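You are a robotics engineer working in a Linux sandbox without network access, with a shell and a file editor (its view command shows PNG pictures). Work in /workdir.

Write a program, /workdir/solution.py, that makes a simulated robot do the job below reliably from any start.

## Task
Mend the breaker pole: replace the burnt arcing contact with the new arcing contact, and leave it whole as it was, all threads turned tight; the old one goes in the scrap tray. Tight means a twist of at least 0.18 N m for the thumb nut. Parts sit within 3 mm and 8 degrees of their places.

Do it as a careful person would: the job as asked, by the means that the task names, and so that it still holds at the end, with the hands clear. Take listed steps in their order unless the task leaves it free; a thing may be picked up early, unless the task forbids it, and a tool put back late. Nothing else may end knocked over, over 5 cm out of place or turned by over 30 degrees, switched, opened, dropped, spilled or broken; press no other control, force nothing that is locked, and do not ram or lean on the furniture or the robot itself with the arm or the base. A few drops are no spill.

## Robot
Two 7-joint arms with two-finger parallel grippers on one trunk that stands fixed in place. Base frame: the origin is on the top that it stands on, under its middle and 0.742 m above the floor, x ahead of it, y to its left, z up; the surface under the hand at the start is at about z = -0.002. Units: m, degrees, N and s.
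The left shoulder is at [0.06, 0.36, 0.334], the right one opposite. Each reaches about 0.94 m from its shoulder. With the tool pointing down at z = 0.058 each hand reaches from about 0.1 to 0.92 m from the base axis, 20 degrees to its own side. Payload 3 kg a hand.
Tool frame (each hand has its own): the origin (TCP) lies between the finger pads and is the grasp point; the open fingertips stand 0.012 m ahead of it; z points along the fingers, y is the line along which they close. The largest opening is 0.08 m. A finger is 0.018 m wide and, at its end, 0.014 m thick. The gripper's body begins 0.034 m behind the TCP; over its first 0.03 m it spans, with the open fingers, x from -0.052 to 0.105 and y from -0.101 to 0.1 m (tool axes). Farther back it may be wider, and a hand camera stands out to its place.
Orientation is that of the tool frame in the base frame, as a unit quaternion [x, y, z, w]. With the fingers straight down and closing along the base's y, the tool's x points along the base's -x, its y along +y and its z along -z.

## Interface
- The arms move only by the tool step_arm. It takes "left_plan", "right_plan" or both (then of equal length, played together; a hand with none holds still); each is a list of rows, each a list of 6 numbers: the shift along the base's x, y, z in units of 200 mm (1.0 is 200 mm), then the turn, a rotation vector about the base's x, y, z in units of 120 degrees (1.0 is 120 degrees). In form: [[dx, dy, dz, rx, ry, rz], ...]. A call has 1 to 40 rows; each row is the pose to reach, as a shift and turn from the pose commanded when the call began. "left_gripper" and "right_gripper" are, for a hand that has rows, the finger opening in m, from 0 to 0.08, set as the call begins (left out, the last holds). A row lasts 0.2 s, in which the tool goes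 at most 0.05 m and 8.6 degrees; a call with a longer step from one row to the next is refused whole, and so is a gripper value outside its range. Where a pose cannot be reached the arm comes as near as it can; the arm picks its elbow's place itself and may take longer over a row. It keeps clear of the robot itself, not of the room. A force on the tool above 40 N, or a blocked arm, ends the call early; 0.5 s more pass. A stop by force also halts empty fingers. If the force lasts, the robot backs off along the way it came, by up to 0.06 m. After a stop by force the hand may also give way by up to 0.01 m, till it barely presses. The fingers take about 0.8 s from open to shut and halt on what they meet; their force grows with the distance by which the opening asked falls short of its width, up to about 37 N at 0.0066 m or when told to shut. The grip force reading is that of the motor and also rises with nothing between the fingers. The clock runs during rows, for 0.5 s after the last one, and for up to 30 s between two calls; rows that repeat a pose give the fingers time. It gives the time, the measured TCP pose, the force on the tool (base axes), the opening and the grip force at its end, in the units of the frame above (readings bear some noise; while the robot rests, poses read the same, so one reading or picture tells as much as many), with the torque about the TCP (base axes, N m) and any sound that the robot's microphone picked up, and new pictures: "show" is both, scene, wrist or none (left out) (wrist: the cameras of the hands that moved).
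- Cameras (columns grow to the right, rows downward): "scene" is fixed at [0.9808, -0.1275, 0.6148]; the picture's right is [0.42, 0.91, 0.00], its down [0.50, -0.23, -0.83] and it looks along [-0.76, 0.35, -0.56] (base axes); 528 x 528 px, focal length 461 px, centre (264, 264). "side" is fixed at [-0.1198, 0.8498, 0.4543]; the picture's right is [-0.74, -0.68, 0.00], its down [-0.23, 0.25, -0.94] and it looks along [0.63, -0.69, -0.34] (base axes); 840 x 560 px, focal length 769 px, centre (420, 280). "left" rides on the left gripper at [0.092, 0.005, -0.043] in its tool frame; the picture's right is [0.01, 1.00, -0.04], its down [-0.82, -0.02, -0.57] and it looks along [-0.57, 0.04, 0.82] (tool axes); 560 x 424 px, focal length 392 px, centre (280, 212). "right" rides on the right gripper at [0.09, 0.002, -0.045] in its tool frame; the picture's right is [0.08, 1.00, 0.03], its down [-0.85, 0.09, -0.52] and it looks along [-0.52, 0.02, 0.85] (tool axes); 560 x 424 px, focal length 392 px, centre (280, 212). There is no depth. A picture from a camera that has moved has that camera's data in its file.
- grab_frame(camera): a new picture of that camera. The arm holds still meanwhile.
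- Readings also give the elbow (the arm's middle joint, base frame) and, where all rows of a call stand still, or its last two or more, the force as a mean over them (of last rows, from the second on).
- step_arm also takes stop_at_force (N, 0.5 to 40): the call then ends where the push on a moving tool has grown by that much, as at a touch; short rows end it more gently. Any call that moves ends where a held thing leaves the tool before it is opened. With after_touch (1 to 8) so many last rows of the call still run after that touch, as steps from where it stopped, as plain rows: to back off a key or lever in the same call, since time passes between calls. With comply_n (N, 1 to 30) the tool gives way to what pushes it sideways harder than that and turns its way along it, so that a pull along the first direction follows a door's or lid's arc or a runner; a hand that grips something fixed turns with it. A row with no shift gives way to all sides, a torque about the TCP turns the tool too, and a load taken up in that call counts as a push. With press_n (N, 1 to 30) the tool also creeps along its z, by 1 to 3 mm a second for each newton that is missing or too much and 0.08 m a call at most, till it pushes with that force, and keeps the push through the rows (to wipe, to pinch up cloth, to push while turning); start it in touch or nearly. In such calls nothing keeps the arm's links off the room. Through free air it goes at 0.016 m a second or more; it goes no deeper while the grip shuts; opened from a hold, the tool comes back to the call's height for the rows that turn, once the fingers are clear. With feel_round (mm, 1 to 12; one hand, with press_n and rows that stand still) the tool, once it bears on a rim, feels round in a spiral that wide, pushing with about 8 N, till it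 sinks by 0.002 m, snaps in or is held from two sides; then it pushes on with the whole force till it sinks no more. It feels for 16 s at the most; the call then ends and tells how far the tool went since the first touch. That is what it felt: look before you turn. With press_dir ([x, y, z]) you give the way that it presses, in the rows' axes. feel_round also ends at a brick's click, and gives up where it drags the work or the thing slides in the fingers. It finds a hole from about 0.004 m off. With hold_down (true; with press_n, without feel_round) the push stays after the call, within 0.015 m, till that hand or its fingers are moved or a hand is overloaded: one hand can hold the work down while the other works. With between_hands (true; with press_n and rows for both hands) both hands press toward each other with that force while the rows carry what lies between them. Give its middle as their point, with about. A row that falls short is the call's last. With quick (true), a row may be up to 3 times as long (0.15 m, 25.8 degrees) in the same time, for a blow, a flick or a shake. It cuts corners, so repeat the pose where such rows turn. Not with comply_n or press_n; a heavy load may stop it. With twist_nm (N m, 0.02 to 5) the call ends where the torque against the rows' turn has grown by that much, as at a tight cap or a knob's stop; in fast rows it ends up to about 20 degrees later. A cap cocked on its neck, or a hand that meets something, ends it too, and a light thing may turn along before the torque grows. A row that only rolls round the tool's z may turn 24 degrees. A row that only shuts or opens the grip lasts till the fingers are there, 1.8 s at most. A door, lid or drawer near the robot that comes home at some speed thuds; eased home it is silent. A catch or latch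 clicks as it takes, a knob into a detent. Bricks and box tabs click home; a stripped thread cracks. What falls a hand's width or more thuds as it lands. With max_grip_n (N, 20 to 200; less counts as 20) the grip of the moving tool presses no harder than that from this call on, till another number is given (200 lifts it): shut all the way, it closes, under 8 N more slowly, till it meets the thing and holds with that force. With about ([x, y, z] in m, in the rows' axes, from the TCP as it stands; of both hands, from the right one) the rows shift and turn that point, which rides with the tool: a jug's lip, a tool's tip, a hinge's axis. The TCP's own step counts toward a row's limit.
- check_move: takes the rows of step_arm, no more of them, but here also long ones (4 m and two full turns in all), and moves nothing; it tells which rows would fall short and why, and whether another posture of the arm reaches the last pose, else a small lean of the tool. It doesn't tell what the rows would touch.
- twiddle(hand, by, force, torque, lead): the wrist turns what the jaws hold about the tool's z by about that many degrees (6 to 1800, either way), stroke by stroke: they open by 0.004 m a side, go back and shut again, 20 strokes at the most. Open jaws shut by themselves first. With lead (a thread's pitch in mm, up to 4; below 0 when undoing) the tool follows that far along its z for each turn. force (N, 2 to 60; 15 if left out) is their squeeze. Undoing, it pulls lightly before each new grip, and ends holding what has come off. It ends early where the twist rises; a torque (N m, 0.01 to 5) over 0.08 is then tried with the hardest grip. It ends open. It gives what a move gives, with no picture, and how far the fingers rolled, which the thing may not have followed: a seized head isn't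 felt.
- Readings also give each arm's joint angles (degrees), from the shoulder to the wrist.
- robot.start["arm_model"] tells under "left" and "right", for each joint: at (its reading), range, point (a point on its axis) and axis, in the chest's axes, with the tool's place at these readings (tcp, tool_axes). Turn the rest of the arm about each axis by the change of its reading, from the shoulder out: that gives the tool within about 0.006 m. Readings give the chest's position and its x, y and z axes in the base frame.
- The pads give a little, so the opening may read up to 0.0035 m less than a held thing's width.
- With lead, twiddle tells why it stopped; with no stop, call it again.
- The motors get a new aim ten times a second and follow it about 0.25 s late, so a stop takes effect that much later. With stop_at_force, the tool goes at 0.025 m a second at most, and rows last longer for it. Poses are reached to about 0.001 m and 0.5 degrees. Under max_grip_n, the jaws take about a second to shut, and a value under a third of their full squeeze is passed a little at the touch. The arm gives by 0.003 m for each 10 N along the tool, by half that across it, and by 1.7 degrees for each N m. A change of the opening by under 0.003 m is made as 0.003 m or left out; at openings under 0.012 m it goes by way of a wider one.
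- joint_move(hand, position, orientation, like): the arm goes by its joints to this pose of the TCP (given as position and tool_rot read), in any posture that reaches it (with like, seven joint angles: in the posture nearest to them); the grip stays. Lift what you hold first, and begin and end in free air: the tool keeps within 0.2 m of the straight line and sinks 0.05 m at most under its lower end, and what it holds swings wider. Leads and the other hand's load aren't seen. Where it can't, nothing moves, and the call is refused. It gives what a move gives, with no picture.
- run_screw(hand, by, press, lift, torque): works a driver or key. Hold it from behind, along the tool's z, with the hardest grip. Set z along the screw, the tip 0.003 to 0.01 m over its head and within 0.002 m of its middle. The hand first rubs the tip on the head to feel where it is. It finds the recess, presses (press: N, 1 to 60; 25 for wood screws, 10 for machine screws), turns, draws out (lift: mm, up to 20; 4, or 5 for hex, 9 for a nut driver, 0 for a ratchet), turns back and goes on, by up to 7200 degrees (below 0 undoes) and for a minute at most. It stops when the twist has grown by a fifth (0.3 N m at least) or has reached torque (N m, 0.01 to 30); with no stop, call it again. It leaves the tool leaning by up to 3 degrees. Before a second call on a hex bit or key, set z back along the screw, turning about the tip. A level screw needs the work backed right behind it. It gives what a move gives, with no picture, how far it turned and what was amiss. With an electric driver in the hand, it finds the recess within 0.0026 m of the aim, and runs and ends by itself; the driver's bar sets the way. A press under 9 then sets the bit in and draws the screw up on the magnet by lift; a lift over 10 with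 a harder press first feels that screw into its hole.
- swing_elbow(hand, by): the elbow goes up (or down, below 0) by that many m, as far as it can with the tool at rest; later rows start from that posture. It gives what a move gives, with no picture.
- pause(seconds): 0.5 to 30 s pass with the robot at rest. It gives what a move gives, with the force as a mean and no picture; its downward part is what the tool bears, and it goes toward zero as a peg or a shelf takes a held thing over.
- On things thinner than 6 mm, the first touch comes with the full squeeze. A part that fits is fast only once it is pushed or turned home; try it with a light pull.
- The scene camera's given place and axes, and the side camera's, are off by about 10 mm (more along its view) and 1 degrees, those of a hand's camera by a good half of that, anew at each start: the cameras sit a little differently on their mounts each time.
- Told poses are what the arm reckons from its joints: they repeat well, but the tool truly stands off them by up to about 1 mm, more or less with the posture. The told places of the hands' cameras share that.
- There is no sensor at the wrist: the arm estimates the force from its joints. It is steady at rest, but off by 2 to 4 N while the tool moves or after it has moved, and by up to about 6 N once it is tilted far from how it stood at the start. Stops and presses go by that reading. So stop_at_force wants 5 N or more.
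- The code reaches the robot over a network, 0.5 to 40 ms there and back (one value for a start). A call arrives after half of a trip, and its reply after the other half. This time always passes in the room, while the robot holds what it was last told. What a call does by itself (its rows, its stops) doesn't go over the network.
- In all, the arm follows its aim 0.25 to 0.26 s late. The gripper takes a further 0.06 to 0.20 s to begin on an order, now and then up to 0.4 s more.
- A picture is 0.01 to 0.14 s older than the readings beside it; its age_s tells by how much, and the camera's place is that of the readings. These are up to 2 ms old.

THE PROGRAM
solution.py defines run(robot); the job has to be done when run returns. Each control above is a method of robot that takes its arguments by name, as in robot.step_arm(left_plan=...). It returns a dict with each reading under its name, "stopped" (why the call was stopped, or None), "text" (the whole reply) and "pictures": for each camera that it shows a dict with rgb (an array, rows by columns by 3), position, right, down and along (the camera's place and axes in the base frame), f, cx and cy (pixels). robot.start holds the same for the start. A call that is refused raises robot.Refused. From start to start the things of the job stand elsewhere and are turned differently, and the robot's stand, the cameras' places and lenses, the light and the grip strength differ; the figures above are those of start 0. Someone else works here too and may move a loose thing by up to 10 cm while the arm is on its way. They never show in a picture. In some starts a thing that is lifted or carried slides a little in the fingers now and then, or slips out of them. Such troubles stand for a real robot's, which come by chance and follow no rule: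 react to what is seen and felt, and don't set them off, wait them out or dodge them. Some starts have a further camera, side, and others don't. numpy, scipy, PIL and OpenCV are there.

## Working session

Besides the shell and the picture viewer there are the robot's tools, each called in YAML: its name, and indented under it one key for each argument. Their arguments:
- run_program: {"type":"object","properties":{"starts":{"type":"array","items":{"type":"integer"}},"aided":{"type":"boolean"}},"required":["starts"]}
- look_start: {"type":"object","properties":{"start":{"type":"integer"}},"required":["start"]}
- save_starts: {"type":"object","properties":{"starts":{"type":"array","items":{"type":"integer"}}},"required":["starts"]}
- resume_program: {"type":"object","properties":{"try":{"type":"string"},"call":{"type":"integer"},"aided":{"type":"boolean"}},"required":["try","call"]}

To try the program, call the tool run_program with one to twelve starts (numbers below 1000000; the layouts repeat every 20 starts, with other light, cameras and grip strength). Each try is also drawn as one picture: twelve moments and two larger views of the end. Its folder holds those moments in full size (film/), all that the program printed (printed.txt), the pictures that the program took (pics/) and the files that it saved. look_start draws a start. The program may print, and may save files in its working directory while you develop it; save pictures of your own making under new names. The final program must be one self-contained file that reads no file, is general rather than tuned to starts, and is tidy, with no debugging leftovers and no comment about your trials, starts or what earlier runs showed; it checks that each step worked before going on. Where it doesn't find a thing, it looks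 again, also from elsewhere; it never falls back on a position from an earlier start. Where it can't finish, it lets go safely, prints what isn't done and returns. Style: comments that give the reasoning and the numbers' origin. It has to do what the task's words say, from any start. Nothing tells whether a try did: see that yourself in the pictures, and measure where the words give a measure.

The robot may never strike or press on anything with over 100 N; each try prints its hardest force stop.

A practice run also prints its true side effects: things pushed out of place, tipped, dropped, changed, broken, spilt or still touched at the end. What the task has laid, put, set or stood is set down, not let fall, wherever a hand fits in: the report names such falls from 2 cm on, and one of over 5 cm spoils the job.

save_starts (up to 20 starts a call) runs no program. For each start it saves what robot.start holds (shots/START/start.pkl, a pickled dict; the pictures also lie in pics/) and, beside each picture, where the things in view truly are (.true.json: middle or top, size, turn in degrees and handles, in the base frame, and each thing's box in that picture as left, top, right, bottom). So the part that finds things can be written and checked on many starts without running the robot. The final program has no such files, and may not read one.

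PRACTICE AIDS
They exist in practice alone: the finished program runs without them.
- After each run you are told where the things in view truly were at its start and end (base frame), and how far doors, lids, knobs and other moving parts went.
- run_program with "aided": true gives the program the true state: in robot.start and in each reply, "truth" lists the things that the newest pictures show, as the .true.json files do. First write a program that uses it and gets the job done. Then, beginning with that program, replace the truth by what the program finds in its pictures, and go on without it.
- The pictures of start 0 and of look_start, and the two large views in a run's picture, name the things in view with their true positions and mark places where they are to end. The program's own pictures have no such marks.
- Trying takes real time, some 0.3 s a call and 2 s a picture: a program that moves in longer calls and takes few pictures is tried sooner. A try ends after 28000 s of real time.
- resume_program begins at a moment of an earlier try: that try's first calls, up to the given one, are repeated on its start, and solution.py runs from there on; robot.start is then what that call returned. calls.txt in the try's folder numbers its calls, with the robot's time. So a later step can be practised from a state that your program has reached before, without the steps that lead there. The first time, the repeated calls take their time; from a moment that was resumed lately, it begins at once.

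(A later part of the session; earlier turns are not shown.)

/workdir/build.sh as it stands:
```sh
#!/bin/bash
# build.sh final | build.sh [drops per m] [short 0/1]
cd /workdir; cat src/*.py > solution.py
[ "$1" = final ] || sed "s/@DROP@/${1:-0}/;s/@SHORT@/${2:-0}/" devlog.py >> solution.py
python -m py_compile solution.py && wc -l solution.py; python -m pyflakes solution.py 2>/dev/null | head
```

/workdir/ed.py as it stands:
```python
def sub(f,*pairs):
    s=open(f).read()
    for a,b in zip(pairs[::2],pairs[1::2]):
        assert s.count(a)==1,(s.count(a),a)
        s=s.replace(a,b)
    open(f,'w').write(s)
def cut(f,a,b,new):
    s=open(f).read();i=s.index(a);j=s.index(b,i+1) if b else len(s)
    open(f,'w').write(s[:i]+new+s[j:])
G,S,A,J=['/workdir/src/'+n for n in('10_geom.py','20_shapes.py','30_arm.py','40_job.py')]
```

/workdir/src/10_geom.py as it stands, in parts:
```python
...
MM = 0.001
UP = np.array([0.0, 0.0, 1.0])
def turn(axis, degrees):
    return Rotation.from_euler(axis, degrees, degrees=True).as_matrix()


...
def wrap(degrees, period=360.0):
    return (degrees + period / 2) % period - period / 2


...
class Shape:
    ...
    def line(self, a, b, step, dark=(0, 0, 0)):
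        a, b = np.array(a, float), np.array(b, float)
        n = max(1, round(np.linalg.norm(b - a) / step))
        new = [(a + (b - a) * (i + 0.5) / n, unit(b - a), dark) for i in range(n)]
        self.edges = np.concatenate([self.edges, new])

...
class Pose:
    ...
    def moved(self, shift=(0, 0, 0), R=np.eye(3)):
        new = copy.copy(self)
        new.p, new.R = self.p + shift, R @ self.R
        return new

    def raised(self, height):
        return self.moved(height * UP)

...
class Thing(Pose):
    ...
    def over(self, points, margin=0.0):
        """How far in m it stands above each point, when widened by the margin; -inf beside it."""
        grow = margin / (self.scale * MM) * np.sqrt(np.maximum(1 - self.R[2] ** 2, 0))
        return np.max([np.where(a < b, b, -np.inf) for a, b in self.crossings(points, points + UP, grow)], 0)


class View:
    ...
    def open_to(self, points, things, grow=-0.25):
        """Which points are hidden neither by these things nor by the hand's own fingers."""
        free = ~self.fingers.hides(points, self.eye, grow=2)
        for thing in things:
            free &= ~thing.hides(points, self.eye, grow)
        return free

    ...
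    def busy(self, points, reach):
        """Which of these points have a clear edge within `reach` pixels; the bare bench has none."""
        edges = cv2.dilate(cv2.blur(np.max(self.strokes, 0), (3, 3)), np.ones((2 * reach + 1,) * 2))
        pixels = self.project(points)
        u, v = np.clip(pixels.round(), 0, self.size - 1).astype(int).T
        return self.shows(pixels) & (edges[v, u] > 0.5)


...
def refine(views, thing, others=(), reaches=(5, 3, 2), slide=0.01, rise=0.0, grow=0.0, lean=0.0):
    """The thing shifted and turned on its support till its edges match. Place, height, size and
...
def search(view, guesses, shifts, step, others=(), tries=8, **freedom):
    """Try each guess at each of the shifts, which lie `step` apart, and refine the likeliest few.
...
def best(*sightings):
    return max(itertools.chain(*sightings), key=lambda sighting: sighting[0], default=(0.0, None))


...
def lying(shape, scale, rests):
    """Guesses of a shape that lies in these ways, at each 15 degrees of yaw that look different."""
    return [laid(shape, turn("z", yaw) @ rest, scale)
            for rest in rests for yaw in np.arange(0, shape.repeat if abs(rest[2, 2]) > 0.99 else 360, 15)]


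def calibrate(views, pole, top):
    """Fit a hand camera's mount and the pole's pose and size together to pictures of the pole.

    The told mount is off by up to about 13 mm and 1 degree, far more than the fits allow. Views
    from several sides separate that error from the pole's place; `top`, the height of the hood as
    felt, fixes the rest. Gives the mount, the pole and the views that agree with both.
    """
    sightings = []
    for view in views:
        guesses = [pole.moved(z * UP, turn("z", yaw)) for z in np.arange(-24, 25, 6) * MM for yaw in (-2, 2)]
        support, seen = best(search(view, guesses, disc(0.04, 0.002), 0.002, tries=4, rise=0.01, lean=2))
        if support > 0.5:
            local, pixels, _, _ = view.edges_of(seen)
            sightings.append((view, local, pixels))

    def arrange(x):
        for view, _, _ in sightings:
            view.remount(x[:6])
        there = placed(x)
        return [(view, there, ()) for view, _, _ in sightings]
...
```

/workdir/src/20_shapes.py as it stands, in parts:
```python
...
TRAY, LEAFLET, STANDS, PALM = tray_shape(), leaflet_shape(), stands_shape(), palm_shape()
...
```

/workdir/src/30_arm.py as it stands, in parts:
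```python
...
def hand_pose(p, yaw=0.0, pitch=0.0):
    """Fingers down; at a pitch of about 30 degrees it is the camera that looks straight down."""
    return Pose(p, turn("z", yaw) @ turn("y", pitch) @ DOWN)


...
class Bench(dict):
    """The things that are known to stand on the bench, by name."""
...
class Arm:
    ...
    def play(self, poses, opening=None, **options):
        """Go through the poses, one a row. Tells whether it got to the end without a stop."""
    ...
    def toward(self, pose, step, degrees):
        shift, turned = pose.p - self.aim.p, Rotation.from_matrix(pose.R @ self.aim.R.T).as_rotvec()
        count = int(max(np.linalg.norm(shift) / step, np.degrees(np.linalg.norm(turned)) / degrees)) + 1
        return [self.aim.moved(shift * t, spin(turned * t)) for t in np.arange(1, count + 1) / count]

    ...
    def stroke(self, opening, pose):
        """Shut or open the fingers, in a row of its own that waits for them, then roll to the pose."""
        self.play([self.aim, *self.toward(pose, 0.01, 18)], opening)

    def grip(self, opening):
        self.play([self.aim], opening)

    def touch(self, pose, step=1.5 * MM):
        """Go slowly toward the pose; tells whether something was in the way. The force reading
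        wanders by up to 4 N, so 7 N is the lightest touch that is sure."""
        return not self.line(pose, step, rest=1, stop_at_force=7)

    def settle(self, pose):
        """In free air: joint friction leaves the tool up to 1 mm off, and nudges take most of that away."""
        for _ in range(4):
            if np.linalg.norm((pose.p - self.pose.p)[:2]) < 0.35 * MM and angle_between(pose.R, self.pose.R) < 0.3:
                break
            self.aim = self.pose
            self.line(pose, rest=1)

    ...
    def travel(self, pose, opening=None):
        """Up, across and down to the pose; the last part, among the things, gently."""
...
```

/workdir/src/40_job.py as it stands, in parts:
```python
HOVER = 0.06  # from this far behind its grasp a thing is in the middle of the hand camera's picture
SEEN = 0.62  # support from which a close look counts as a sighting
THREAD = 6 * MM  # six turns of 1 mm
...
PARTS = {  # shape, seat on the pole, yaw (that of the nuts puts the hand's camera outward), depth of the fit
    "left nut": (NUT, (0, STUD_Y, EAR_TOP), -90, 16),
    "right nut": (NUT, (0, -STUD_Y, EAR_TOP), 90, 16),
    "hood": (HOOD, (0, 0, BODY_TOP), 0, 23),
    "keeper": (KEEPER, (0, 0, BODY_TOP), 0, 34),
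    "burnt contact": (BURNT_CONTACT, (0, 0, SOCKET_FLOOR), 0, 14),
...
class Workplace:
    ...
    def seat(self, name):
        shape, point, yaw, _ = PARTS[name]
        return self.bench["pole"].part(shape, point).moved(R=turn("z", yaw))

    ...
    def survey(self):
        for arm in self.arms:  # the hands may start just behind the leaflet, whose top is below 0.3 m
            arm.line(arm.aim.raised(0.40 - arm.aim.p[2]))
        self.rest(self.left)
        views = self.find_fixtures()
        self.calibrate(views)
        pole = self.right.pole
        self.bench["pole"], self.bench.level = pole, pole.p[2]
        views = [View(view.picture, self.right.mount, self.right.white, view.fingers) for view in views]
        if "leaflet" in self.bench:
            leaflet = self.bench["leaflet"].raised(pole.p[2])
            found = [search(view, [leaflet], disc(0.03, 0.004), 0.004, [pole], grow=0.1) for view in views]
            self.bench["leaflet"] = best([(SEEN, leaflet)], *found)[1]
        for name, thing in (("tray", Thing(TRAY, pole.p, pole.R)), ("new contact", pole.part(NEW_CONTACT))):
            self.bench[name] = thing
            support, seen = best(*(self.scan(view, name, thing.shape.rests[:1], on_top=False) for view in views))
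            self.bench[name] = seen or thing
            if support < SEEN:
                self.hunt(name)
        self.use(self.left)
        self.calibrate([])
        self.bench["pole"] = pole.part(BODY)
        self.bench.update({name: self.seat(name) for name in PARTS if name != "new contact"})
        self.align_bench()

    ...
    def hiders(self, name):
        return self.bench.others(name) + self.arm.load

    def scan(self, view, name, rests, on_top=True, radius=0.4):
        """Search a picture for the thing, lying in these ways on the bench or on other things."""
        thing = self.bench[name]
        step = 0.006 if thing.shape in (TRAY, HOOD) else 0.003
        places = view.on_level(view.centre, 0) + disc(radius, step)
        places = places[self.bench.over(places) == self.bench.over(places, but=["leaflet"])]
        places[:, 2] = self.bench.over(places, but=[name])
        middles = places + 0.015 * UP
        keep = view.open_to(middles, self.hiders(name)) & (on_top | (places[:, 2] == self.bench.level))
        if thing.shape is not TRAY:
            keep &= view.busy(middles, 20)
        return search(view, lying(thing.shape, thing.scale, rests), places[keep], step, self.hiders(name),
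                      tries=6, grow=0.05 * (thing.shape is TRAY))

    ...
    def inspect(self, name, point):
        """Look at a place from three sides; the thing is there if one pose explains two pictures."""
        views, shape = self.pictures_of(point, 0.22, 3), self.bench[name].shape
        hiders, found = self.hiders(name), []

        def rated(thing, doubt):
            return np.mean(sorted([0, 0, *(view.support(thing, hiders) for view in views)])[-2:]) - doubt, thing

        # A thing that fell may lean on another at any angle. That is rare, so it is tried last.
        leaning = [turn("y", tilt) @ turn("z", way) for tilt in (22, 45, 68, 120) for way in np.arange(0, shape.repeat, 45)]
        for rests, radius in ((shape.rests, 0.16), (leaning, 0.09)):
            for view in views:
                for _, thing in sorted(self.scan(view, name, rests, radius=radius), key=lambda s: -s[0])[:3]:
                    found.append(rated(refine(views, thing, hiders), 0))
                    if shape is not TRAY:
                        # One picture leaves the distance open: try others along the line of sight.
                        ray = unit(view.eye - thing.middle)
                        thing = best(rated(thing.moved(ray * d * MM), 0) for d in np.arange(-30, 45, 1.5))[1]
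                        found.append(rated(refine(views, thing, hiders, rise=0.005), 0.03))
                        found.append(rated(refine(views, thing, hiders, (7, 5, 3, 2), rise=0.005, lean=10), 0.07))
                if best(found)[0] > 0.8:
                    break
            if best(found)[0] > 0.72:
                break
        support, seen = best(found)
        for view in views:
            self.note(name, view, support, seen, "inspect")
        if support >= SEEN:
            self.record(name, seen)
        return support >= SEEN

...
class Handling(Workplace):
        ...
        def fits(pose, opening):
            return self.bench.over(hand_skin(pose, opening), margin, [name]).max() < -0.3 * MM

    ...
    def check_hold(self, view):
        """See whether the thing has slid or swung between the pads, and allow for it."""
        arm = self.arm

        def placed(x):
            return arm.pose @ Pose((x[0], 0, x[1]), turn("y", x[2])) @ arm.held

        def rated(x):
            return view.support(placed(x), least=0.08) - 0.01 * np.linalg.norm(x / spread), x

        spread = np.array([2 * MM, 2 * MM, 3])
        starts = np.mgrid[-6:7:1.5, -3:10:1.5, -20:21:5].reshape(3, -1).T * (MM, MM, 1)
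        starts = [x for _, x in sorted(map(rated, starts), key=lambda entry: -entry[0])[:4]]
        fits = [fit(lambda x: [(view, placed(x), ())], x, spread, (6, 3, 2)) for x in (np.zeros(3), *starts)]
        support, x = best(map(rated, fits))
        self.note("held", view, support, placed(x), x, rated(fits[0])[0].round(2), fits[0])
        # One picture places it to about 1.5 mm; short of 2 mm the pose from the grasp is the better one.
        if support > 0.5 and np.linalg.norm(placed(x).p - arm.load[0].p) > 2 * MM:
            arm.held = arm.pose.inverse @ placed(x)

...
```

```bash
cd /workdir && python - <<'EOF'
from ed import *
sub(J,'SEEN = 0.62  # support from which a close look counts as a sighting','SEEN = 0.72  # support that counts as a sighting: from close by the thing gives 0.8 to 1, look-alikes up to 0.7',
'best([(SEEN, leaflet)], *found)','best([(0.6, leaflet)], *found)',
'''        places[:, 2] = self.bench.over(places, but=[name])
        middles = places + 0.015 * UP
        keep = view.open_to(middles, self.hiders(name)) & (on_top | (places[:, 2] == self.bench.level))
        if thing.shape is not TRAY:
            keep &= view.busy(middles, 20)
        return search(view, lying(thing.shape, thing.scale, rests), places[keep], step, self.hiders(name),
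''','''        if thing.shape is TRAY:
            places[:, 2] = self.bench.level
        else:
            places[:, 2] = self.bench.over(places, but=[name])
            middles = places + 0.015 * UP
            places = places[view.open_to(middles, self.hiders(name)) & view.busy(middles, 20)
                            & (on_top | (places[:, 2] == self.bench.level))]
        return search(view, lying(thing.shape, thing.scale, rests), places, step, self.hiders(name),
''',
'''        def rated(thing, doubt):
            return''','''        def rated(thing, doubt):
            doubt += any(t.shape is shape and np.linalg.norm(t.middle - thing.middle) < 0.01 for t in hiders)  # its fellow
            return''',
'''        # A thing that fell may lean''','''        if name in PARTS:  # it may have dropped back onto its seat
            thing = best(rated(self.seat(name).raised(z * MM), 0) for z in range(PARTS[name][3]))[1]
            found.append(rated(refine(views, thing, hiders, slide=0.5 * MM, rise=MM), 0))
        # A thing that fell may lean''',
'''            for view in views:
                for _, thing in sorted(self.scan''','''            for view in views:
                if best(found)[0] > (0.82 if rests is shape.rests else SEEN):
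                    break
                for _, thing in sorted(self.scan''',
'''                if best(found)[0] > 0.8:
                    break
            if best(found)[0] > 0.72:
                break
''','',
'''        support, x = best(map(rated, fits))
''','''        # Little of it shows between the fingers, so a far pose has to fit much better than the near one.
        support, x = best((rated(x)[0] - 0.2 * (x is not fits[0]), x) for x in fits)
''')
EOF
./build.sh 0 0
```

```text
1522 solution.py
```

run_program:
  starts: [10]
  aided: true

```text
start 10: the program ran to its end; ended at 6804 s after 3538 calls; force stops 0; side effects: none; picture: runs/015_start10/film.png
truly, at the start (base frame, m): arcing contact middle [0.133, 0.054, 0.021], turned 46.0 degrees; arc hood middle [0.285, 0.085, 0.075], turned -87.0 degrees; thumb nut middle [0.282, 0.149, 0.061], turned 9.0 degrees; thumb nut middle [0.288, 0.021, 0.06], turned -32.0 degrees; pole scrap top [0.333, -0.171, 0.002], turned -89.0 degrees; leaflet middle [0.517, 0.11, 0.122], turned -85.0 degrees; scrap tray middle [0.333, -0.171, 0.013], turned -89.0 degrees
truly, at the end (base frame, m): arcing contact middle [0.285, 0.085, 0.055], turned -87.0 degrees; arc hood middle [0.285, 0.085, 0.075], turned -87.0 degrees; thumb nut middle [0.411, 0.42, 0.006], turned -54.0 degrees; thumb nut middle [0.288, 0.021, 0.059], turned -23.0 degrees; burnt arcing contact middle [0.344, -0.17, 0.024], turned -89.0 degrees; pole scrap top [0.333, -0.171, 0.002], turned -89.0 degrees
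Stopped: it never came out right. Not done: put on the right nut; put on the left nut
calls 3538 clock 6804 pics 87 real 6791 cpu 119
```

```bash
cd /workdir && grep -v "twiddle\|step_arm touch" runs/015_start10/log.txt | cut -c1-210 | sed 's/array//g' | head -120
```

```text
[44 70]     step_arm stopped in row 17 (right hand): touch
[45 71] calibrate 3.7s right [-8.3   0.29 -0.78] [ 0.17 -0.39 -0.25] [284.77  85.13  -2.33] 2.85 0.945 [0.98 1.03 0.99]
[45 71] >> hunt new contact
[62 97] 01_new_contact 0.53 (([344.3, 110.3,  19.5]), 83.1, 96) ERR [214.   78.7  -3.9] yaw -52.9 tilt 0 inspect
[62 97] 02_new_contact 0.53 (([344.3, 110.3,  19.5]), 83.1, 96) ERR [214.   78.7  -3.9] yaw -52.9 tilt 0 inspect
[62 97] 03_new_contact 0.53 (([344.3, 110.3,  19.5]), 83.1, 96) ERR [214.   78.7  -3.9] yaw -52.9 tilt 0 inspect
[62 97] inspect 28.7s False
[67 130] 04_new_contact 0.87 (([133.1,  55.4,  -2.3]), 134.9, 0) ERR [ 0.1  1.4 -0.7] yaw -1.1 tilt 0 wide
[82 150] 05_new_contact 0.88 (([133.2,  54.8,  -2.3]), 136.7, 0) ERR [ 0.2  0.8 -0.7] yaw 0.7 tilt 0 inspect
[82 150] 06_new_contact 0.88 (([133.2,  54.8,  -2.3]), 136.7, 0) ERR [ 0.2  0.8 -0.7] yaw 0.7 tilt 0 inspect
[82 150] 07_new_contact 0.88 (([133.2,  54.8,  -2.3]), 136.7, 0) ERR [ 0.2  0.8 -0.7] yaw 0.7 tilt 0 inspect
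[82 150] inspect 3.2s True
[114 202]     step_arm stopped in row 14 (left hand): touch
[115 203] calibrate 2.8s left [ 4.55 -0.51 -0.12] [-0.27  0.17 -0.01] [284.57  86.02  -2.25] 2.89 0.9435 [0.99 1.02 0.99]
[115 203] survey 63.2s ('leaflet', ([429., 104.,  -2.]), 5, '') ('tray', ([ 323., -170.,   -2.]), 1, 'ERR [-10.    1.   -0.6] yaw 0.3 tilt 0') ('new contact', ([133.,  56.,  -2.]), -43, 'ERR [-0.
[115 203] >> take_off left nut
[116 203] plan 0.7s left nut left ('take yaw -87 tilt 0', 'put', ([410., 420.,  15.]), -87, 0, 0.016)
[122 212] 08_left_nut 0.96 (([281.3, 150.2,  53.2]), -87.2, 0) ERR [-0.7  1.2 -0.2] yaw -6.2 tilt 0
[210 378] strokes 41
[211 381]       carry z0.101 op 24.3 grip 46 ERR [-0.4  1.  -0.4] yaw 81.7 tilt 0 tool [-1.1 -0.1 -0.4]
[212 381] plan 0.1s left nut left ('take yaw -62 tilt 0', 'put', ([410., 420.,  14.]), -62, 0, 0.016)
[216 386] 09_held 0.95 (([409.6, 420.7,  78.7]), -62.3, 0) ERR [-1.3  0.6  0.2] yaw 81.7 tilt 0 [ 0.43 -0.76  0.42] 0.95 [ 0.43 -0.76  0.42]
[216 386] bare 172 0
[218 394]     step_arm stopped in row 13 (left hand): touch
[218 394] down [ 0.2  -0.2  -0.13]
[221 397] 10_left_nut 0.98 (([409.8, 419.2,  -2.3]), -51.1, 0) ERR [-1.2 -0.8 -0.7] yaw -87.1 tilt 0
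[221 397] >> take_off right nut
[225 404] plan 1.0s right nut right ('take yaw 93 tilt 0', 'put', ([320., 300.,  15.]), 93, 0, 0.016)
[232 415] 11_right_nut 0.94 (([288. ,  21. ,  52.9]), 93.0, 0) ERR [-0.  -0.   0.4] yaw 35.0 tilt 0
[323 574] strokes 42
[324 576]       carry z0.101 op 24.0 grip 45 ERR [ 0.2 -0.1 -1.1] yaw 73.7 tilt 0 tool [-0.2  0.1 -1.1]
[325 576] plan 0.1s right nut right ('take yaw 118 tilt 0', 'put', ([319., 301.,  14.]), 118, 0, 0.016)
[329 582] 12_held 0.96 (([320. , 300.2,  79.1]), 118.2, 2) ERR [ 0.2 -0.1 -0.4] yaw 73.2 tilt 0 [ 0.02 -1.17 -1.85] 0.96 [ 0.02 -1.17 -1.85]
[329 582] bare 172 0
[331 590]     step_arm stopped in row 15 (right hand): touch
[331 590] down [-0.24 -0.12 -0.73]
[334 593] 13_right_nut 0.97 (([319.2, 300.2,  -2.3]), 117.5, 0) ERR [-0.8  0.2 -0.8] yaw 72.5 tilt 0
[334 593] >> take_off hood
[335 593] plan 0.9s hood right ('take yaw 3 tilt 0', 'put', ([ 500., -270.,   43.]), 3, 0, 0.016)
[341 602] 14_hood 0.97 (([284.8,  85.3,  45. ]), 2.8, 0) ERR [-0.2  0.3  0.3] yaw -0.2 tilt 0
[344 612]       carry z0.120 op 56.7 grip 45 ERR [-0.  -0.3 -0.3] yaw -0.3 tilt 0 tool [-0.   0.3 -0.3]
[345 612] plan 0.2s hood right ('take yaw 3 tilt 0', 'put', ([ 500., -270.,   44.]), 3, 0, 0.016)
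[349 619] 15_held 0.76 (([ 499. , -269.9,   77.2]), 2.5, 0) ERR [-0.8  0.2 -0.5] yaw 0.5 tilt 0 [-0.14  0.12  0.24] 0.76 [-0.14  0.12  0.24]
[349 619] bare 871 0
[351 627]     step_arm stopped in row 13 (right hand): touch
[351 627] down [-0.21  0.39  0.07]
[354 630] 16_hood 1.00 (([ 500.2, -269.6,   -2.3]), 2.4, 0) ERR [ 0.2  0.4 -0.1] yaw 0.4 tilt 0
[354 630] >> take_off keeper
[355 630] plan 0.6s keeper right ('take yaw 93 tilt 0', 'put', ([200.,  30.,  12.]), 48, 0, 0.016)
[361 638] 17_keeper 1.00 (([284.8,  85.1,  45.3]), 2.7, 0) ERR [-0.2  0.1 -0.1] yaw -0.3 tilt 0
[366 650]     step_arm heard: pop
[366 650]       carry z0.098 op 27.8 grip 45 ERR [ 0.3  0.1 -0.4] yaw -0.4 tilt 0 tool [ 0.1  0.3 -0.4]
[368 651] plan 0.1s keeper right ('take yaw 93 tilt 0', 'put', ([200.,  30.,  13.]), 48, 0, 0.016)
[372 655] 18_held 1.00 (([200. ,  30.1,  78.4]), -42.5, 0) ERR [ 0.1  0.1 -0. ] yaw -0.5 tilt 0 [-0.13  0.16  0.16] 1.0 [-0.13  0.16  0.16]
[372 655] bare 309 0
[374 663]     step_arm stopped in row 13 (right hand): touch
[374 663] down [0.02 0.04 0.44]
[377 666] 19_keeper 0.96 (([200. ,  30. ,  -2.3]), -42.6, 0) ERR [ 0.  -0.  -0.7] yaw -0.6 tilt 0
[377 666] >> scrap burnt contact
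[378 666] plan 0.5s burnt contact right ('take yaw 3 tilt 0', 'put', ([ 335., -171.,   38.]), 1, 0, 0.016)
[384 672] 20_burnt_contact 0.87 (([284.8,  85.2,  32. ]), 3.0, 0) ERR [-0.2  0.2 -0.4] yaw -0.0 tilt 0
[391 683]       carry z0.089 op 15.1 grip 45 ERR [-0.3  0.4 -0.6] yaw 0.1 tilt 0 tool [-0.3 -0.4 -0.6]
[392 683] plan 0.1s burnt contact right ('take yaw 3 tilt 0', 'put', ([ 335., -171.,   38.]), 1, 0, 0.016)
[396 688] 21_held 0.80 (([ 334.6, -170.4,   81.3]), 1.4, 0) ERR [-0.4  0.5 -0. ] yaw 0.4 tilt 0 [ 0.04 -0.03  0.24] 0.8 [ 0.04 -0.03  0.24]
[396 688] 22_tray 0.98 (([ 331.7, -170.8,   -2.3]), 0.8, 0) ERR [-1.3  0.2 -0.7] yaw -0.2 tilt 0
[397 688] plan 0.0s burnt contact right ('take yaw 1 tilt 0', 'put', ([ 344., -171.,   38.]), 1, 0, 0.016)
[401 691] 23_held 0.84 (([ 343.7, -170.8,   81.5]), 0.9, 1) ERR [-0.1  0.2 -0.8] yaw -0.1 tilt 0 [-0.5   0.22  0.45] 0.84 [-0.5   0.22  0.45]
[401 691] 24_tray 0.74 (([ 333.6, -170.6,   -2.3]), 0.6, 0) ERR [ 0.6  0.4 -0.7] yaw -0.4 tilt 0
[403 699]     step_arm stopped in row 13 (right hand): touch
[403 699] down [0.67 0.08 0.28]
[406 702] 25_burnt_contact 0.89 (([ 344.1, -170.4,    1.6]), 1.4, 0) ERR [ 0.1 -0.4  0.3] yaw 0.4 tilt 0
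[407 702] 26_tray 0.71 (([ 333.4, -170.9,   -2.3]), 0.7, 0) ERR [ 0.4  0.1 -0.7] yaw -0.3 tilt 0
[407 702] >> hunt tray
[424 719] 27_tray 0.93 (([ 332.5, -170.9,   -2.3]), 0.8, 0) ERR [-0.5  0.1 -0.7] yaw -0.2 tilt 0 inspect
[424 719] 28_tray 0.93 (([ 332.5, -170.9,   -2.3]), 0.8, 0) ERR [-0.5  0.1 -0.7] yaw -0.2 tilt 0 inspect
[424 719] 29_tray 0.93 (([ 332.5, -170.9,   -2.3]), 0.8, 0) ERR [-0.5  0.1 -0.7] yaw -0.2 tilt 0 inspect
[424 719] inspect 1.4s True
[424 719] >> put_on new contact
[425 719] plan 0.5s new contact right ('take yaw 137 tilt 0', 'put', ([285.,  85.,  69.]), 3, 0, 0.016)
[431 727] 30_new_contact 0.84 (([133.4,  54.3,  -2.3]), 136.2, 0) ERR [ 0.4  0.3 -0.7] yaw 0.2 tilt 0
[437 736]       carry z0.114 op 15.1 grip 45 ERR [-0.5  0.5  0.5] yaw 0.3 tilt 0 tool [0.7 0.  0.5]
[440 742] 31_held 0.76 (([284.9,  84.5,  86.4]), 3.3, 1) ERR [-0.7 -0.3  1.1] yaw 0.3 tilt 0 [ 0.14 -0.54  1.14] 0.76 [ 0.14 -0.54  1.14]
[440 742] pole [-0.2   0.03 -0.  ] 0.05
[446 752]     step_arm stopped in row 17 (right hand): touch
[446 752] insert [ 0.27 -0.43  1.18] -0.1
[447 756] press 0 [-4.9 -7.3 28.5] False
[451 760] 32_new_contact 0.86 (([284.8,  85.2,  31.9]), 1.9, 0) ERR [-0.2 -0.8 -0.4] yaw -1.1 tilt 0
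[451 760] home [-0.02  0.05  0.24] True
[451 760] >> put_on keeper
[452 760] plan 0.3s keeper right ('take yaw 47 tilt 0', 'put', ([285.,  85.,  60.]), 93, 0, 0.016)
[459 768] 33_keeper 1.00 (([200.3,  30.5,  -2.3]), -42.6, 0) ERR [ 0.3  0.5 -0.7] yaw -0.6 tilt 0
[464 777]       carry z0.096 op 27.5 grip 45 ERR [ 0.2  0.2 -0.5] yaw -0.7 tilt 0 tool [ 0.2  0.  -0.5]
[467 780] 34_held 1.00 (([284.5,  84.3,  99.9]), 3.0, 1) ERR [ 0.4  0.4 -0.5] yaw -0.0 tilt 0 [ 0.05 -0.09  0.49] 1.0 [ 0.05 -0.09  0.49]
[467 780] pole [0.21 0.4  0.  ] -0.04
[470 789]     step_arm stopped in row 9 (right hand): touch
[470 789] insert [0.13 0.09 1.35] 0.15
[471 792]     step_arm heard: snap
[471 792] press 0 [-5.1 -6.6 30.8] True
[475 797] 35_keeper 1.00 (([284.9,  85.1,  45.2]), 3.1, 0) ERR [-0.1  0.1 -0.1] yaw 0.1 tilt 0
[475 797] home [ 0.09 -0.    0.32] True
[475 797] >> put_on hood
[476 797] plan 0.6s hood right ('take yaw 2 tilt 0', 'put', ([285.,  85.,  90.]), 3, 0, 0.016)
[482 805] 36_hood 0.97 (([ 499.9, -269.7,   -2.3]), 2.4, 0) ERR [-0.1  0.3 -0.1] yaw 0.4 tilt 0
[488 815]       carry z0.124 op 56.7 grip 45 ERR [-0.   0.1  0. ] yaw 0.5 tilt 0 tool [-0.  -0.1  0. ]
[491 820] 37_held 0.98 (([284.8,  84.5,  99.8]), 2.7, 0) ERR [-0.3 -0.4  0.1] yaw -0.3 tilt 0 [-0.21  0.05 -0.02] 0.98 [-0.21  0.05 -0.02]
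[491 820] pole [ 0.31  0.01 -0.  ] 0.01
[494 829]     step_arm stopped in row 3 (right hand): touch
[494 829] insert [ 0.61  0.26 -0.25] -0.1
[497 832] 38_hood 0.99 (([284.7,  85.1,  44.9]), 2.7, 0) ERR [-0.3  0.1  0.2] yaw -0.3 tilt 0
[497 832] home [-0.04 -0.03 -0.01] True
[497 832] >> put_on right nut
[498 832] plan 0.8s right nut right ('take yaw 88 tilt 0', 'put', ([288.,  21.,  69.]), 93, 0, 0.016)
[505 841] 39_right_nut 0.98 (([319.6, 300.4,  -2.3]), 73.6, 0) ERR [-0.4  0.4 -0.8] yaw 28.6 tilt 0
[510 849]       carry z0.098 op 24.0 grip 44 ERR [-0.2  0.5  0.9] yaw 43.7 tilt 0 tool [ 0.5 -0.2  0.9]
[513 854] 40_held 0.91 (([287.8,  20.7, 111.2]), 93.2, 1) ERR [-0.1 -0.1 -0.2] yaw 43.2 tilt 0 [0.31 0.86 0.86] 0.91 [0.31 0.86 0.86]
[513 854] pole [0.31 0.48 0.  ] -0.07
[519 864]     step_arm stopped in row 12 (right hand): touch
[519 864] insert [0.33 0.35 2.03] 0.39
[658 1178] 41_right_nut 0.95 (([287.9,  20.9,  51.9]), 92.8, 0) ERR [-0.1 -0.1  0.4] yaw 65.8 tilt 0
[658 1178] home [-0.02 -0.01  0.35] False
```

```bash
cd /workdir && grep "twiddle" runs/015_start10/log.txt | cut -c1-330 | head -24; grep "twiddle" runs/013_start0/log.txt | cut -c1-330 | head -12; grep -n "twiddle" -B12 -A12 runs/013_start0/solution.py | sed -n 1,50p
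```

```text
[609 1007]     twiddle fingers rolled: 20.0 | strokes: 1
[609 1007] twiddle -10
[611 1014]     twiddle fingers rolled: 20.0 | strokes: 1
[611 1014] twiddle -10
[613 1020]     twiddle fingers rolled: 20.0 | strokes: 1
[613 1020] twiddle -10
[615 1027]     twiddle fingers rolled: 20.0 | strokes: 1
[615 1027] twiddle -10
[617 1033]     twiddle fingers rolled: 20.0 | strokes: 1
[617 1033] twiddle -10
[619 1040]     twiddle fingers rolled: 20.0 | strokes: 1
[619 1040] twiddle -10
[621 1046]     twiddle fingers rolled: 20.0 | strokes: 1
[621 1046] twiddle -10
[623 1052]     twiddle fingers rolled: 20.0 | strokes: 1
[623 1052] twiddle -10
[625 1059]     twiddle fingers rolled: 20.0 | strokes: 1
[625 1059] twiddle -10
[627 1065]     twiddle fingers rolled: 20.0 | strokes: 1
[627 1065] twiddle -10
[629 1072]     twiddle fingers rolled: 20.0 | strokes: 1
[629 1072] twiddle -10
[631 1078]     twiddle fingers rolled: 20.0 | strokes: 1
[631 1078] twiddle -10
[620 980]     twiddle fingers rolled: 20.0 | strokes: 1
[620 980] twiddle -10.26141385051993 0.0403
[624 997]     twiddle fingers rolled: 20.0 | strokes: 2
[624 997] twiddle -9.204126520453059 0.0395
[628 1006]     twiddle fingers rolled: 20.0 | strokes: 1
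[628 1006] twiddle -9.85158728565662 0.0395
[632 1024]     twiddle fingers rolled: 20.0 | strokes: 2
[632 1024] twiddle -9.366420966568313 0.0395
[636 1034]     twiddle fingers rolled: 20.0 | strokes: 1
[636 1034] twiddle -10.013176769481774 0.0395
[640 1044]     twiddle fingers rolled: 20.0 | strokes: 1
[640 1044] twiddle -9.68985294983375 0.0395
1080-        self.release(name, opening, seat)
1081-        self.sight(name)
1082-
1083-    def screw(self, name, opening):
1084-        arm, seat = self.arm, self.seat(name)
1085-        take = seat @ hand_pose(NUT.grips[0][0] * seat.scale * MM * UP)
1086-        self.bench[name], arm.held = seat, None
1087-        tight = 0
1088-        for stroke in range(90):
1089-            here = take.raised(max(THREAD - stroke * 2 * SWING / 360 * MM, 0))
1090-            if stroke > 43:
1091-                arm.stroke(opening, here.moved(R=turn("z", 10)))
1092:                arm.read(self.robot.twiddle(hand=arm.name, by=20, force=40, torque=0.35, lead=1))
1093-                arm.aim = arm.pose
1094:                self.note("twiddle", arm.pose.yaw - here.yaw, arm.opening)
1095-                tight = tight + 1 if "twist" in (arm.stopped or "") else 0
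1096-                if tight == 3:
1097-                    return
1098-            arm.stroke(opening, here.moved(R=turn("z", SWING)))
1099-            arm.stroke(0, here.moved(-MM * UP, turn("z", -SWING)))
1100-        raise Stuck("a nut doesn't get tight")
1101-
1102-    def mend(self):
1103-        self.survey()
1104-        for name in ("left nut", "right nut", "hood", "keeper"):
1105-            self.take_off(name)
1106-        self.scrap("burnt contact")
```

```bash
cd /workdir && grep "strokes [0-9]\|home\|insert" runs/015_start10/log.txt | cut -c1-130 | tail -34 | head -16; grep "twiddle fingers\|twiddle stop" runs/015_start10/log.txt | cut -d']' -f2 | sort | uniq -c; for s in 0 1 3; do grep "    twiddle" runs/013_start$s/log.txt | cut -c1-200| sed 's/fingers rolled//; s/twiddle//' | tr -s ' ' | tr '\n' ' '; echo; done
```

```text
[658 1178] home [-0.02 -0.01  0.35] False
[773 1372] strokes 51
[785 1393] insert [ 0.24 -0.25  0.  ] -0.33
[924 1705] home [0.01 0.   0.07] False
[1034 1890] strokes 50
[1041 1902] insert [0.24 0.35 0.3 ] 0.15
[1180 2210] home [ 0.04 -0.    0.13] False
[1295 2404] strokes 51
[1305 2420] insert [ 0.34 -0.25  0.5 ] 0.39
[1444 2716] home [ 0.05  0.01 -0.11] False
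[1557 2907] strokes 50
[1567 2923] insert [0.04 0.15 0.7 ] -0.09
[1706 3230] home [0.03 0.   0.16] False
[1817 3419] strokes 51
[1828 3436] insert [0.14 0.25 0.7 ] -0.09
[1967 3741] home [0.02 0.01 0.3 ] False
      2      twiddle fingers rolled: 1.0 | strokes: 2 | stopped: the twist at the wrist rose to the torque asked for
      2      twiddle fingers rolled: 2.0 | strokes: 2 | stopped: the twist at the wrist rose to the torque asked for
    279      twiddle fingers rolled: 20.0 | strokes: 1
      5      twiddle fingers rolled: 20.0 | strokes: 2
[620 980] : 20.0 | strokes: 1 [624 997] : 20.0 | strokes: 2 [628 1006] : 20.0 | strokes: 1 [632 1024] : 20.0 | strokes: 2 [636 1034] : 20.0 | strokes: 1 [640 1044] : 20.0 | strokes: 1 [644 1054] : 20.0 | strokes: 1 [648 1070] : 1.0 | strokes: 2 | stopped: the twist at the wrist rose to the torque asked for [652 1086] : 1.0 | strokes: 2 | stopped: the twist at the wrist rose to the torque asked for [656 1104] : 20.0 | strokes: 2 [660 1120] : 1.0 | strokes: 2 | stopped: the twist at the wrist rose to the torque asked for [664 1136] : 1.0 | strokes: 2 | stopped: the twist at the wrist rose to the torque asked for [668 1154] : 20.0 | strokes: 2 [672 1171] : 1.0 | strokes: 2 | stopped: the twist at the wrist rose to the torque asked for [676 1187] : 1.0 | strokes: 2 | stopped: the twist at the wrist rose to the torque asked for [680 1203] : 1.0 | strokes: 2 | stopped: the twist at the wrist rose to the torque asked for [798 1419] : 20.0 | strokes: 2 [802 1429] : 20.0 | strokes: 1 [806 1439] : 20.0 | strokes: 1 [810 1450] : 20.0 | strokes: 1 [814 1459] : 20.0 | strokes: 1 [818 1475] : 1.0 | strokes: 2 | stopped: the twist at the wrist rose to the torque asked for [822 1493] : 20.0 | strokes: 2 [826 1509] : 0.0 | strokes: 2 | stopped: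 the twist at the wrist rose to the torque asked for [830 1525] : 1.0 | strokes: 2 | stopped: the twist at the wrist rose to the torque asked for [834 1535] : 20.0 | strokes: 1 [838 1551] : 1.0 | strokes: 2 | stopped: the twist at the wrist rose to the torque asked for [842 1567] : 1.0 | strokes: 2 | stopped: the twist at the wrist rose to the torque asked for [846 1583] : 1.0 | strokes: 2 | stopped: the twist at the wrist rose to the torque asked for 
[567 943] : 1.0 | strokes: 2 | stopped: the twist at the wrist rose to the torque asked for [571 961] : 20.0 | strokes: 2 [575 979] : 1.0 | strokes: 2 | stopped: the twist at the wrist rose to the torque asked for [579 996] : 2.0 | strokes: 2 | stopped: the twist at the wrist rose to the torque asked for [583 1013] : 1.0 | strokes: 2 | stopped: the twist at the wrist rose to the torque asked for [707 1239] : 20.0 | strokes: 2 [711 1256] : 1.0 | strokes: 2 | stopped: the twist at the wrist rose to the torque asked for [715 1272] : 1.0 | strokes: 2 | stopped: the twist at the wrist rose to the torque asked for [719 1288] : 1.0 | strokes: 2 | stopped: the twist at the wrist rose to the torque asked for 
[597 936] : 2.0 | strokes: 2 | stopped: the twist at the wrist rose to the torque asked for [601 953] : 1.0 | strokes: 2 | stopped: the twist at the wrist rose to the torque asked for [605 970] : 2.0 | strokes: 2 | stopped: the twist at the wrist rose to the torque asked for [731 1168] : 20.0 | strokes: 1 [735 1178] : 20.0 | strokes: 1 [739 1188] : 20.0 | strokes: 1 [743 1198] : 20.0 | strokes: 1 [747 1208] : 20.0 | strokes: 1 [751 1218] : 20.0 | strokes: 1 [755 1228] : 20.0 | strokes: 1 [759 1238] : 20.0 | strokes: 1 [763 1248] : 20.0 | strokes: 1 [767 1257] : 20.0 | strokes: 1 [771 1268] : 20.0 | strokes: 1 [775 1277] : 20.0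 | strokes: 1 [779 1287] : 20.0 | strokes: 1 [783 1298] : 20.0 | strokes: 1 [787 1308] : 20.0 | strokes: 1 [791 1317] : 20.0 | strokes: 1 [795 1328] : 20.0 | strokes: 1 [799 1337] : 20.0 | strokes: 1 [803 1347] : 20.0 | strokes: 1 [807 1357] : 20.0 | strokes: 1 [811 1368] : 20.0 | strokes: 1 [815 1377] : 20.0 | strokes: 1 [819 1387] : 20.0 | strokes: 1 [823 1404] : 1.0 | strokes: 2 | stopped: the twist at the wrist rose to the torque asked for [827 1420] : 1.0 | strokes: 2 | stopped: the twist at the wrist rose to the torque asked for [831 1436] : 1.0 | strokes: 2 | stopped: the twist at the wrist rose to the torque asked for 
```

```bash
cd /workdir && grep -A1 "twist at" runs/015_start10/log.txt | cut -c1-100; cat mont.py; cd runs/015_start10; python -c "
import cv2,numpy as np
ims=[cv2.imread(f) for f in ('22_tray.png','24_tray.png','26_tray.png','01_new_contact.png')]
cv2.imwrite('/workdir/v/m.png',np.vstack([np.hstack(ims[:2]),np.hstack(ims[2:])]))"
```

```text
[1169 2179]     twiddle fingers rolled: 1.0 | strokes: 2 | stopped: the twist at the wrist rose to t
[1169 2179] twiddle -11
--
[2213 4211]     twiddle fingers rolled: 2.0 | strokes: 2 | stopped: the twist at the wrist rose to t
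[2213 4211] twiddle -10
--
[2740 5238]     twiddle fingers rolled: 1.0 | strokes: 2 | stopped: the twist at the wrist rose to t
[2740 5238] twiddle -9
--
[3258 6254]     twiddle fingers rolled: 2.0 | strokes: 2 | stopped: the twist at the wrist rose to t
[3258 6254] twiddle -9
import sys
from PIL import Image, ImageDraw
def mont(files,out,cols=4,scale=1.0,labels=None):
    ims=[Image.open(f).convert('RGB') if isinstance(f,str) else Image.fromarray(f) for f in files]
    ims=[i.resize((int(i.width*scale),int(i.height*scale)),Image.LANCZOS) for i in ims]
    w=max(i.width for i in ims);h=max(i.height for i in ims)
    rows=(len(ims)+cols-1)//cols
    M=Image.new('RGB',(w*cols,h*rows))
    for k,i in enumerate(ims):
        d=ImageDraw.Draw(i); d.text((2,2),labels[k] if labels else (files[k][-30:] if isinstance(files[k],str) else str(k)),fill=(0,255,255))
        M.paste(i,((k%cols)*w,(k//cols)*h))
    M.save(out)
if __name__=='__main__':
    mont(sys.argv[4:],sys.argv[1],int(sys.argv[2]),float(sys.argv[3]))
```

View /workdir/v/m.png

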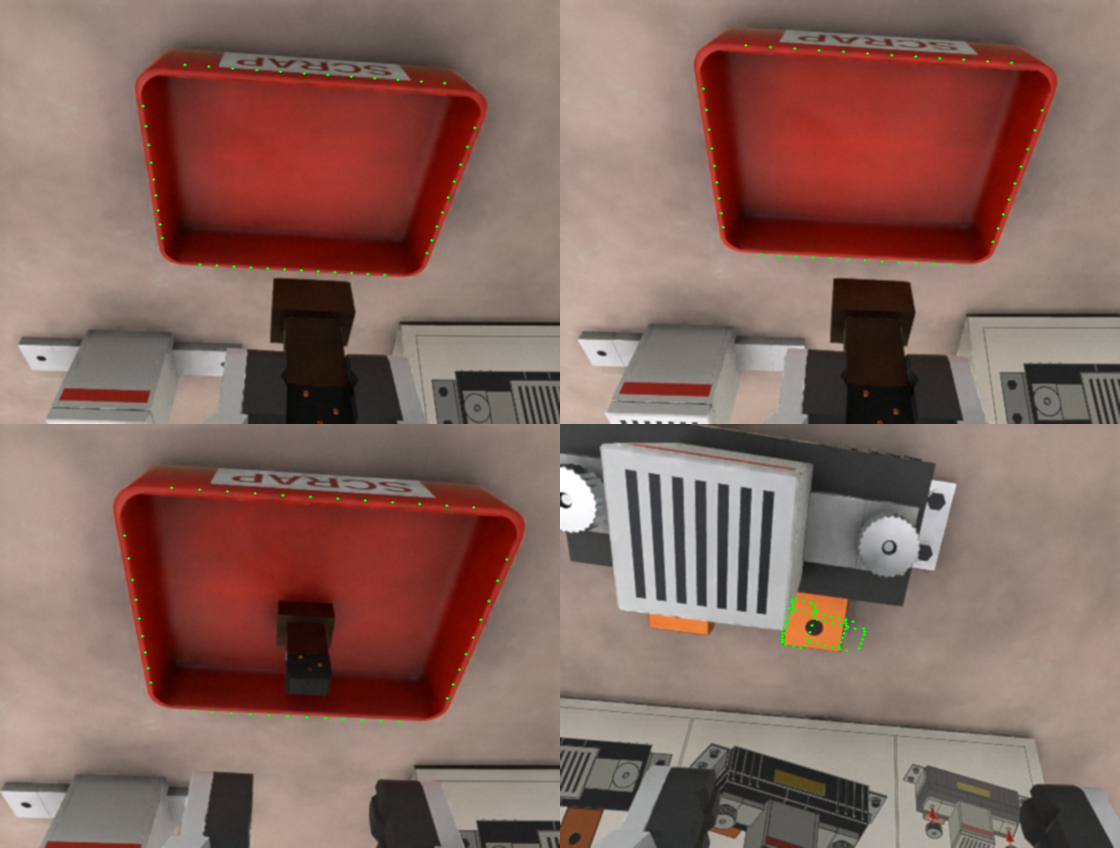

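```bash
cd /workdir && grep -n "home\|twist at\|strokes: 2" runs/015_start10/log.txt | cut -c1-75 | tail -21 | awk '{print $1,$3,$6,$9}' | tr '\n' ';'
cat src/10_geom.py src/20_shapes.py src/30_arm.py > solution.py; cat >> solution.py <<'EOF'
def run(robot):
    T=robot.start["truth"]
    a=Arm(robot,"right",Bench())
    l=Arm(robot,"left",Bench())
    for x in (a,l): x.line(x.aim.raised(0.40-x.aim.p[2]))
    l.travel(hand_pose((.38,.62,.42),-45)); a.travel(hand_pose((.36,0,.40),0,25))
    T=robot.grab_frame(camera="right")["truth"]
    nuts=sorted([x for x in T if x["name"]=="thumb nut"],key=lambda x:x["centre"][1])
    hood=[x for x in T if x["name"]=="arc hood"][0]
    c=np.array(nuts[0]["centre"]); s=max(hood["size"])/.16
    home=hand_pose(c+.0105*s*UP,hood["yaw"]+180)
    last={}
    rd=a.read
    def read(r): rd(r); last.update(r)
    a.read=read
    tz=lambda: round(last["right_wrist_torque"][2]*100)
    op=.026*s+.009
    a.travel(home.raised(.3),op); a.line(home.raised(.05)); a.touch(home); a.settle(home)
    out=[]
    for k in range(20):
        h=home.raised(-min(k*.00014,.001))
        a.stroke(op,h.moved(R=turn("z",25))); t0=tz()
        if k%2: a.stroke(0,h.moved(R=turn("z",-25))); out.append(f"{t0}/{tz()}")
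        else:
            a.grip(0); t1=tz(); ok=a.play(a.toward(h.moved(R=turn("z",-25)),.01,4),twist_nm=.25)
            out.append(f"{t0}/{t1}/{tz()}"+("" if ok else "S%d"%(wrap(home.yaw+25-a.pose.yaw))))
    print("grip",last["right_grip_force"],*out); out=[]
    for tw in (.2,.25,.3,.35,.4,.5):
        a.stroke(op,h.moved(R=turn("z",25))); a.grip(0); t1=tz()
        ok=a.play(a.toward(h.moved(R=turn("z",0)),.01,2),twist_nm=tw); t2=tz(); y=wrap(home.yaw+25-a.pose.yaw); a.grip(op)
        out.append(f"{tw}:{t1}/{t2}/{tz()}"+("" if ok else "S%d"%y))
    print(*out); out=[]
    for f in (15,15,15,25,25,25,60,60,60):
        a.stroke(op,h.moved(R=turn("z",10)))
        a.read(robot.twiddle(hand="right",by=20,force=f,torque=.3,lead=1)); a.aim=a.pose
        out.append(f"{f}:{last.get('strokes')}{'S' if 'twist' in a.stopped else ''}")
    print(*out); out=[]
    a.stroke(op,h.moved(R=turn("z",-20))); a.grip(0); out.append(tz())
    for y in range(-18,21,3): a.line(h.moved(R=turn("z",y))); out.append(tz())
    print("undo",*out)
    a.grip(op); a.line(a.aim.raised(.05))
EOF
```

```text
163:[653 twiddle 20.0 2;165:[655 twiddle 20.0 2;168:[658 home 0.35] ;224:[919 twiddle 20.0 2;226:[921 twiddle 20.0 2;229:[924 home 0.07] ;277:[1169 twiddle 1.0 2;288:[1180 home -0. ;347:[1444 home 0.01 ;397:[1697 twiddle 20.0 2;406:[1706 home 0.16] ;465:[1967 home 0.3 ;511:[2213 twiddle 2.0 2;524:[2226 home 0.38] ;583:[2491 home -0.01 ;631:[2740 twiddle 1.0 2;642:[2751 home -0.01 False;701:[3010 home 0.13] ;749:[3258 twiddle 2.0 2;760:[3269 home -0.01 ;819:[3534 home -0.02] ;
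```

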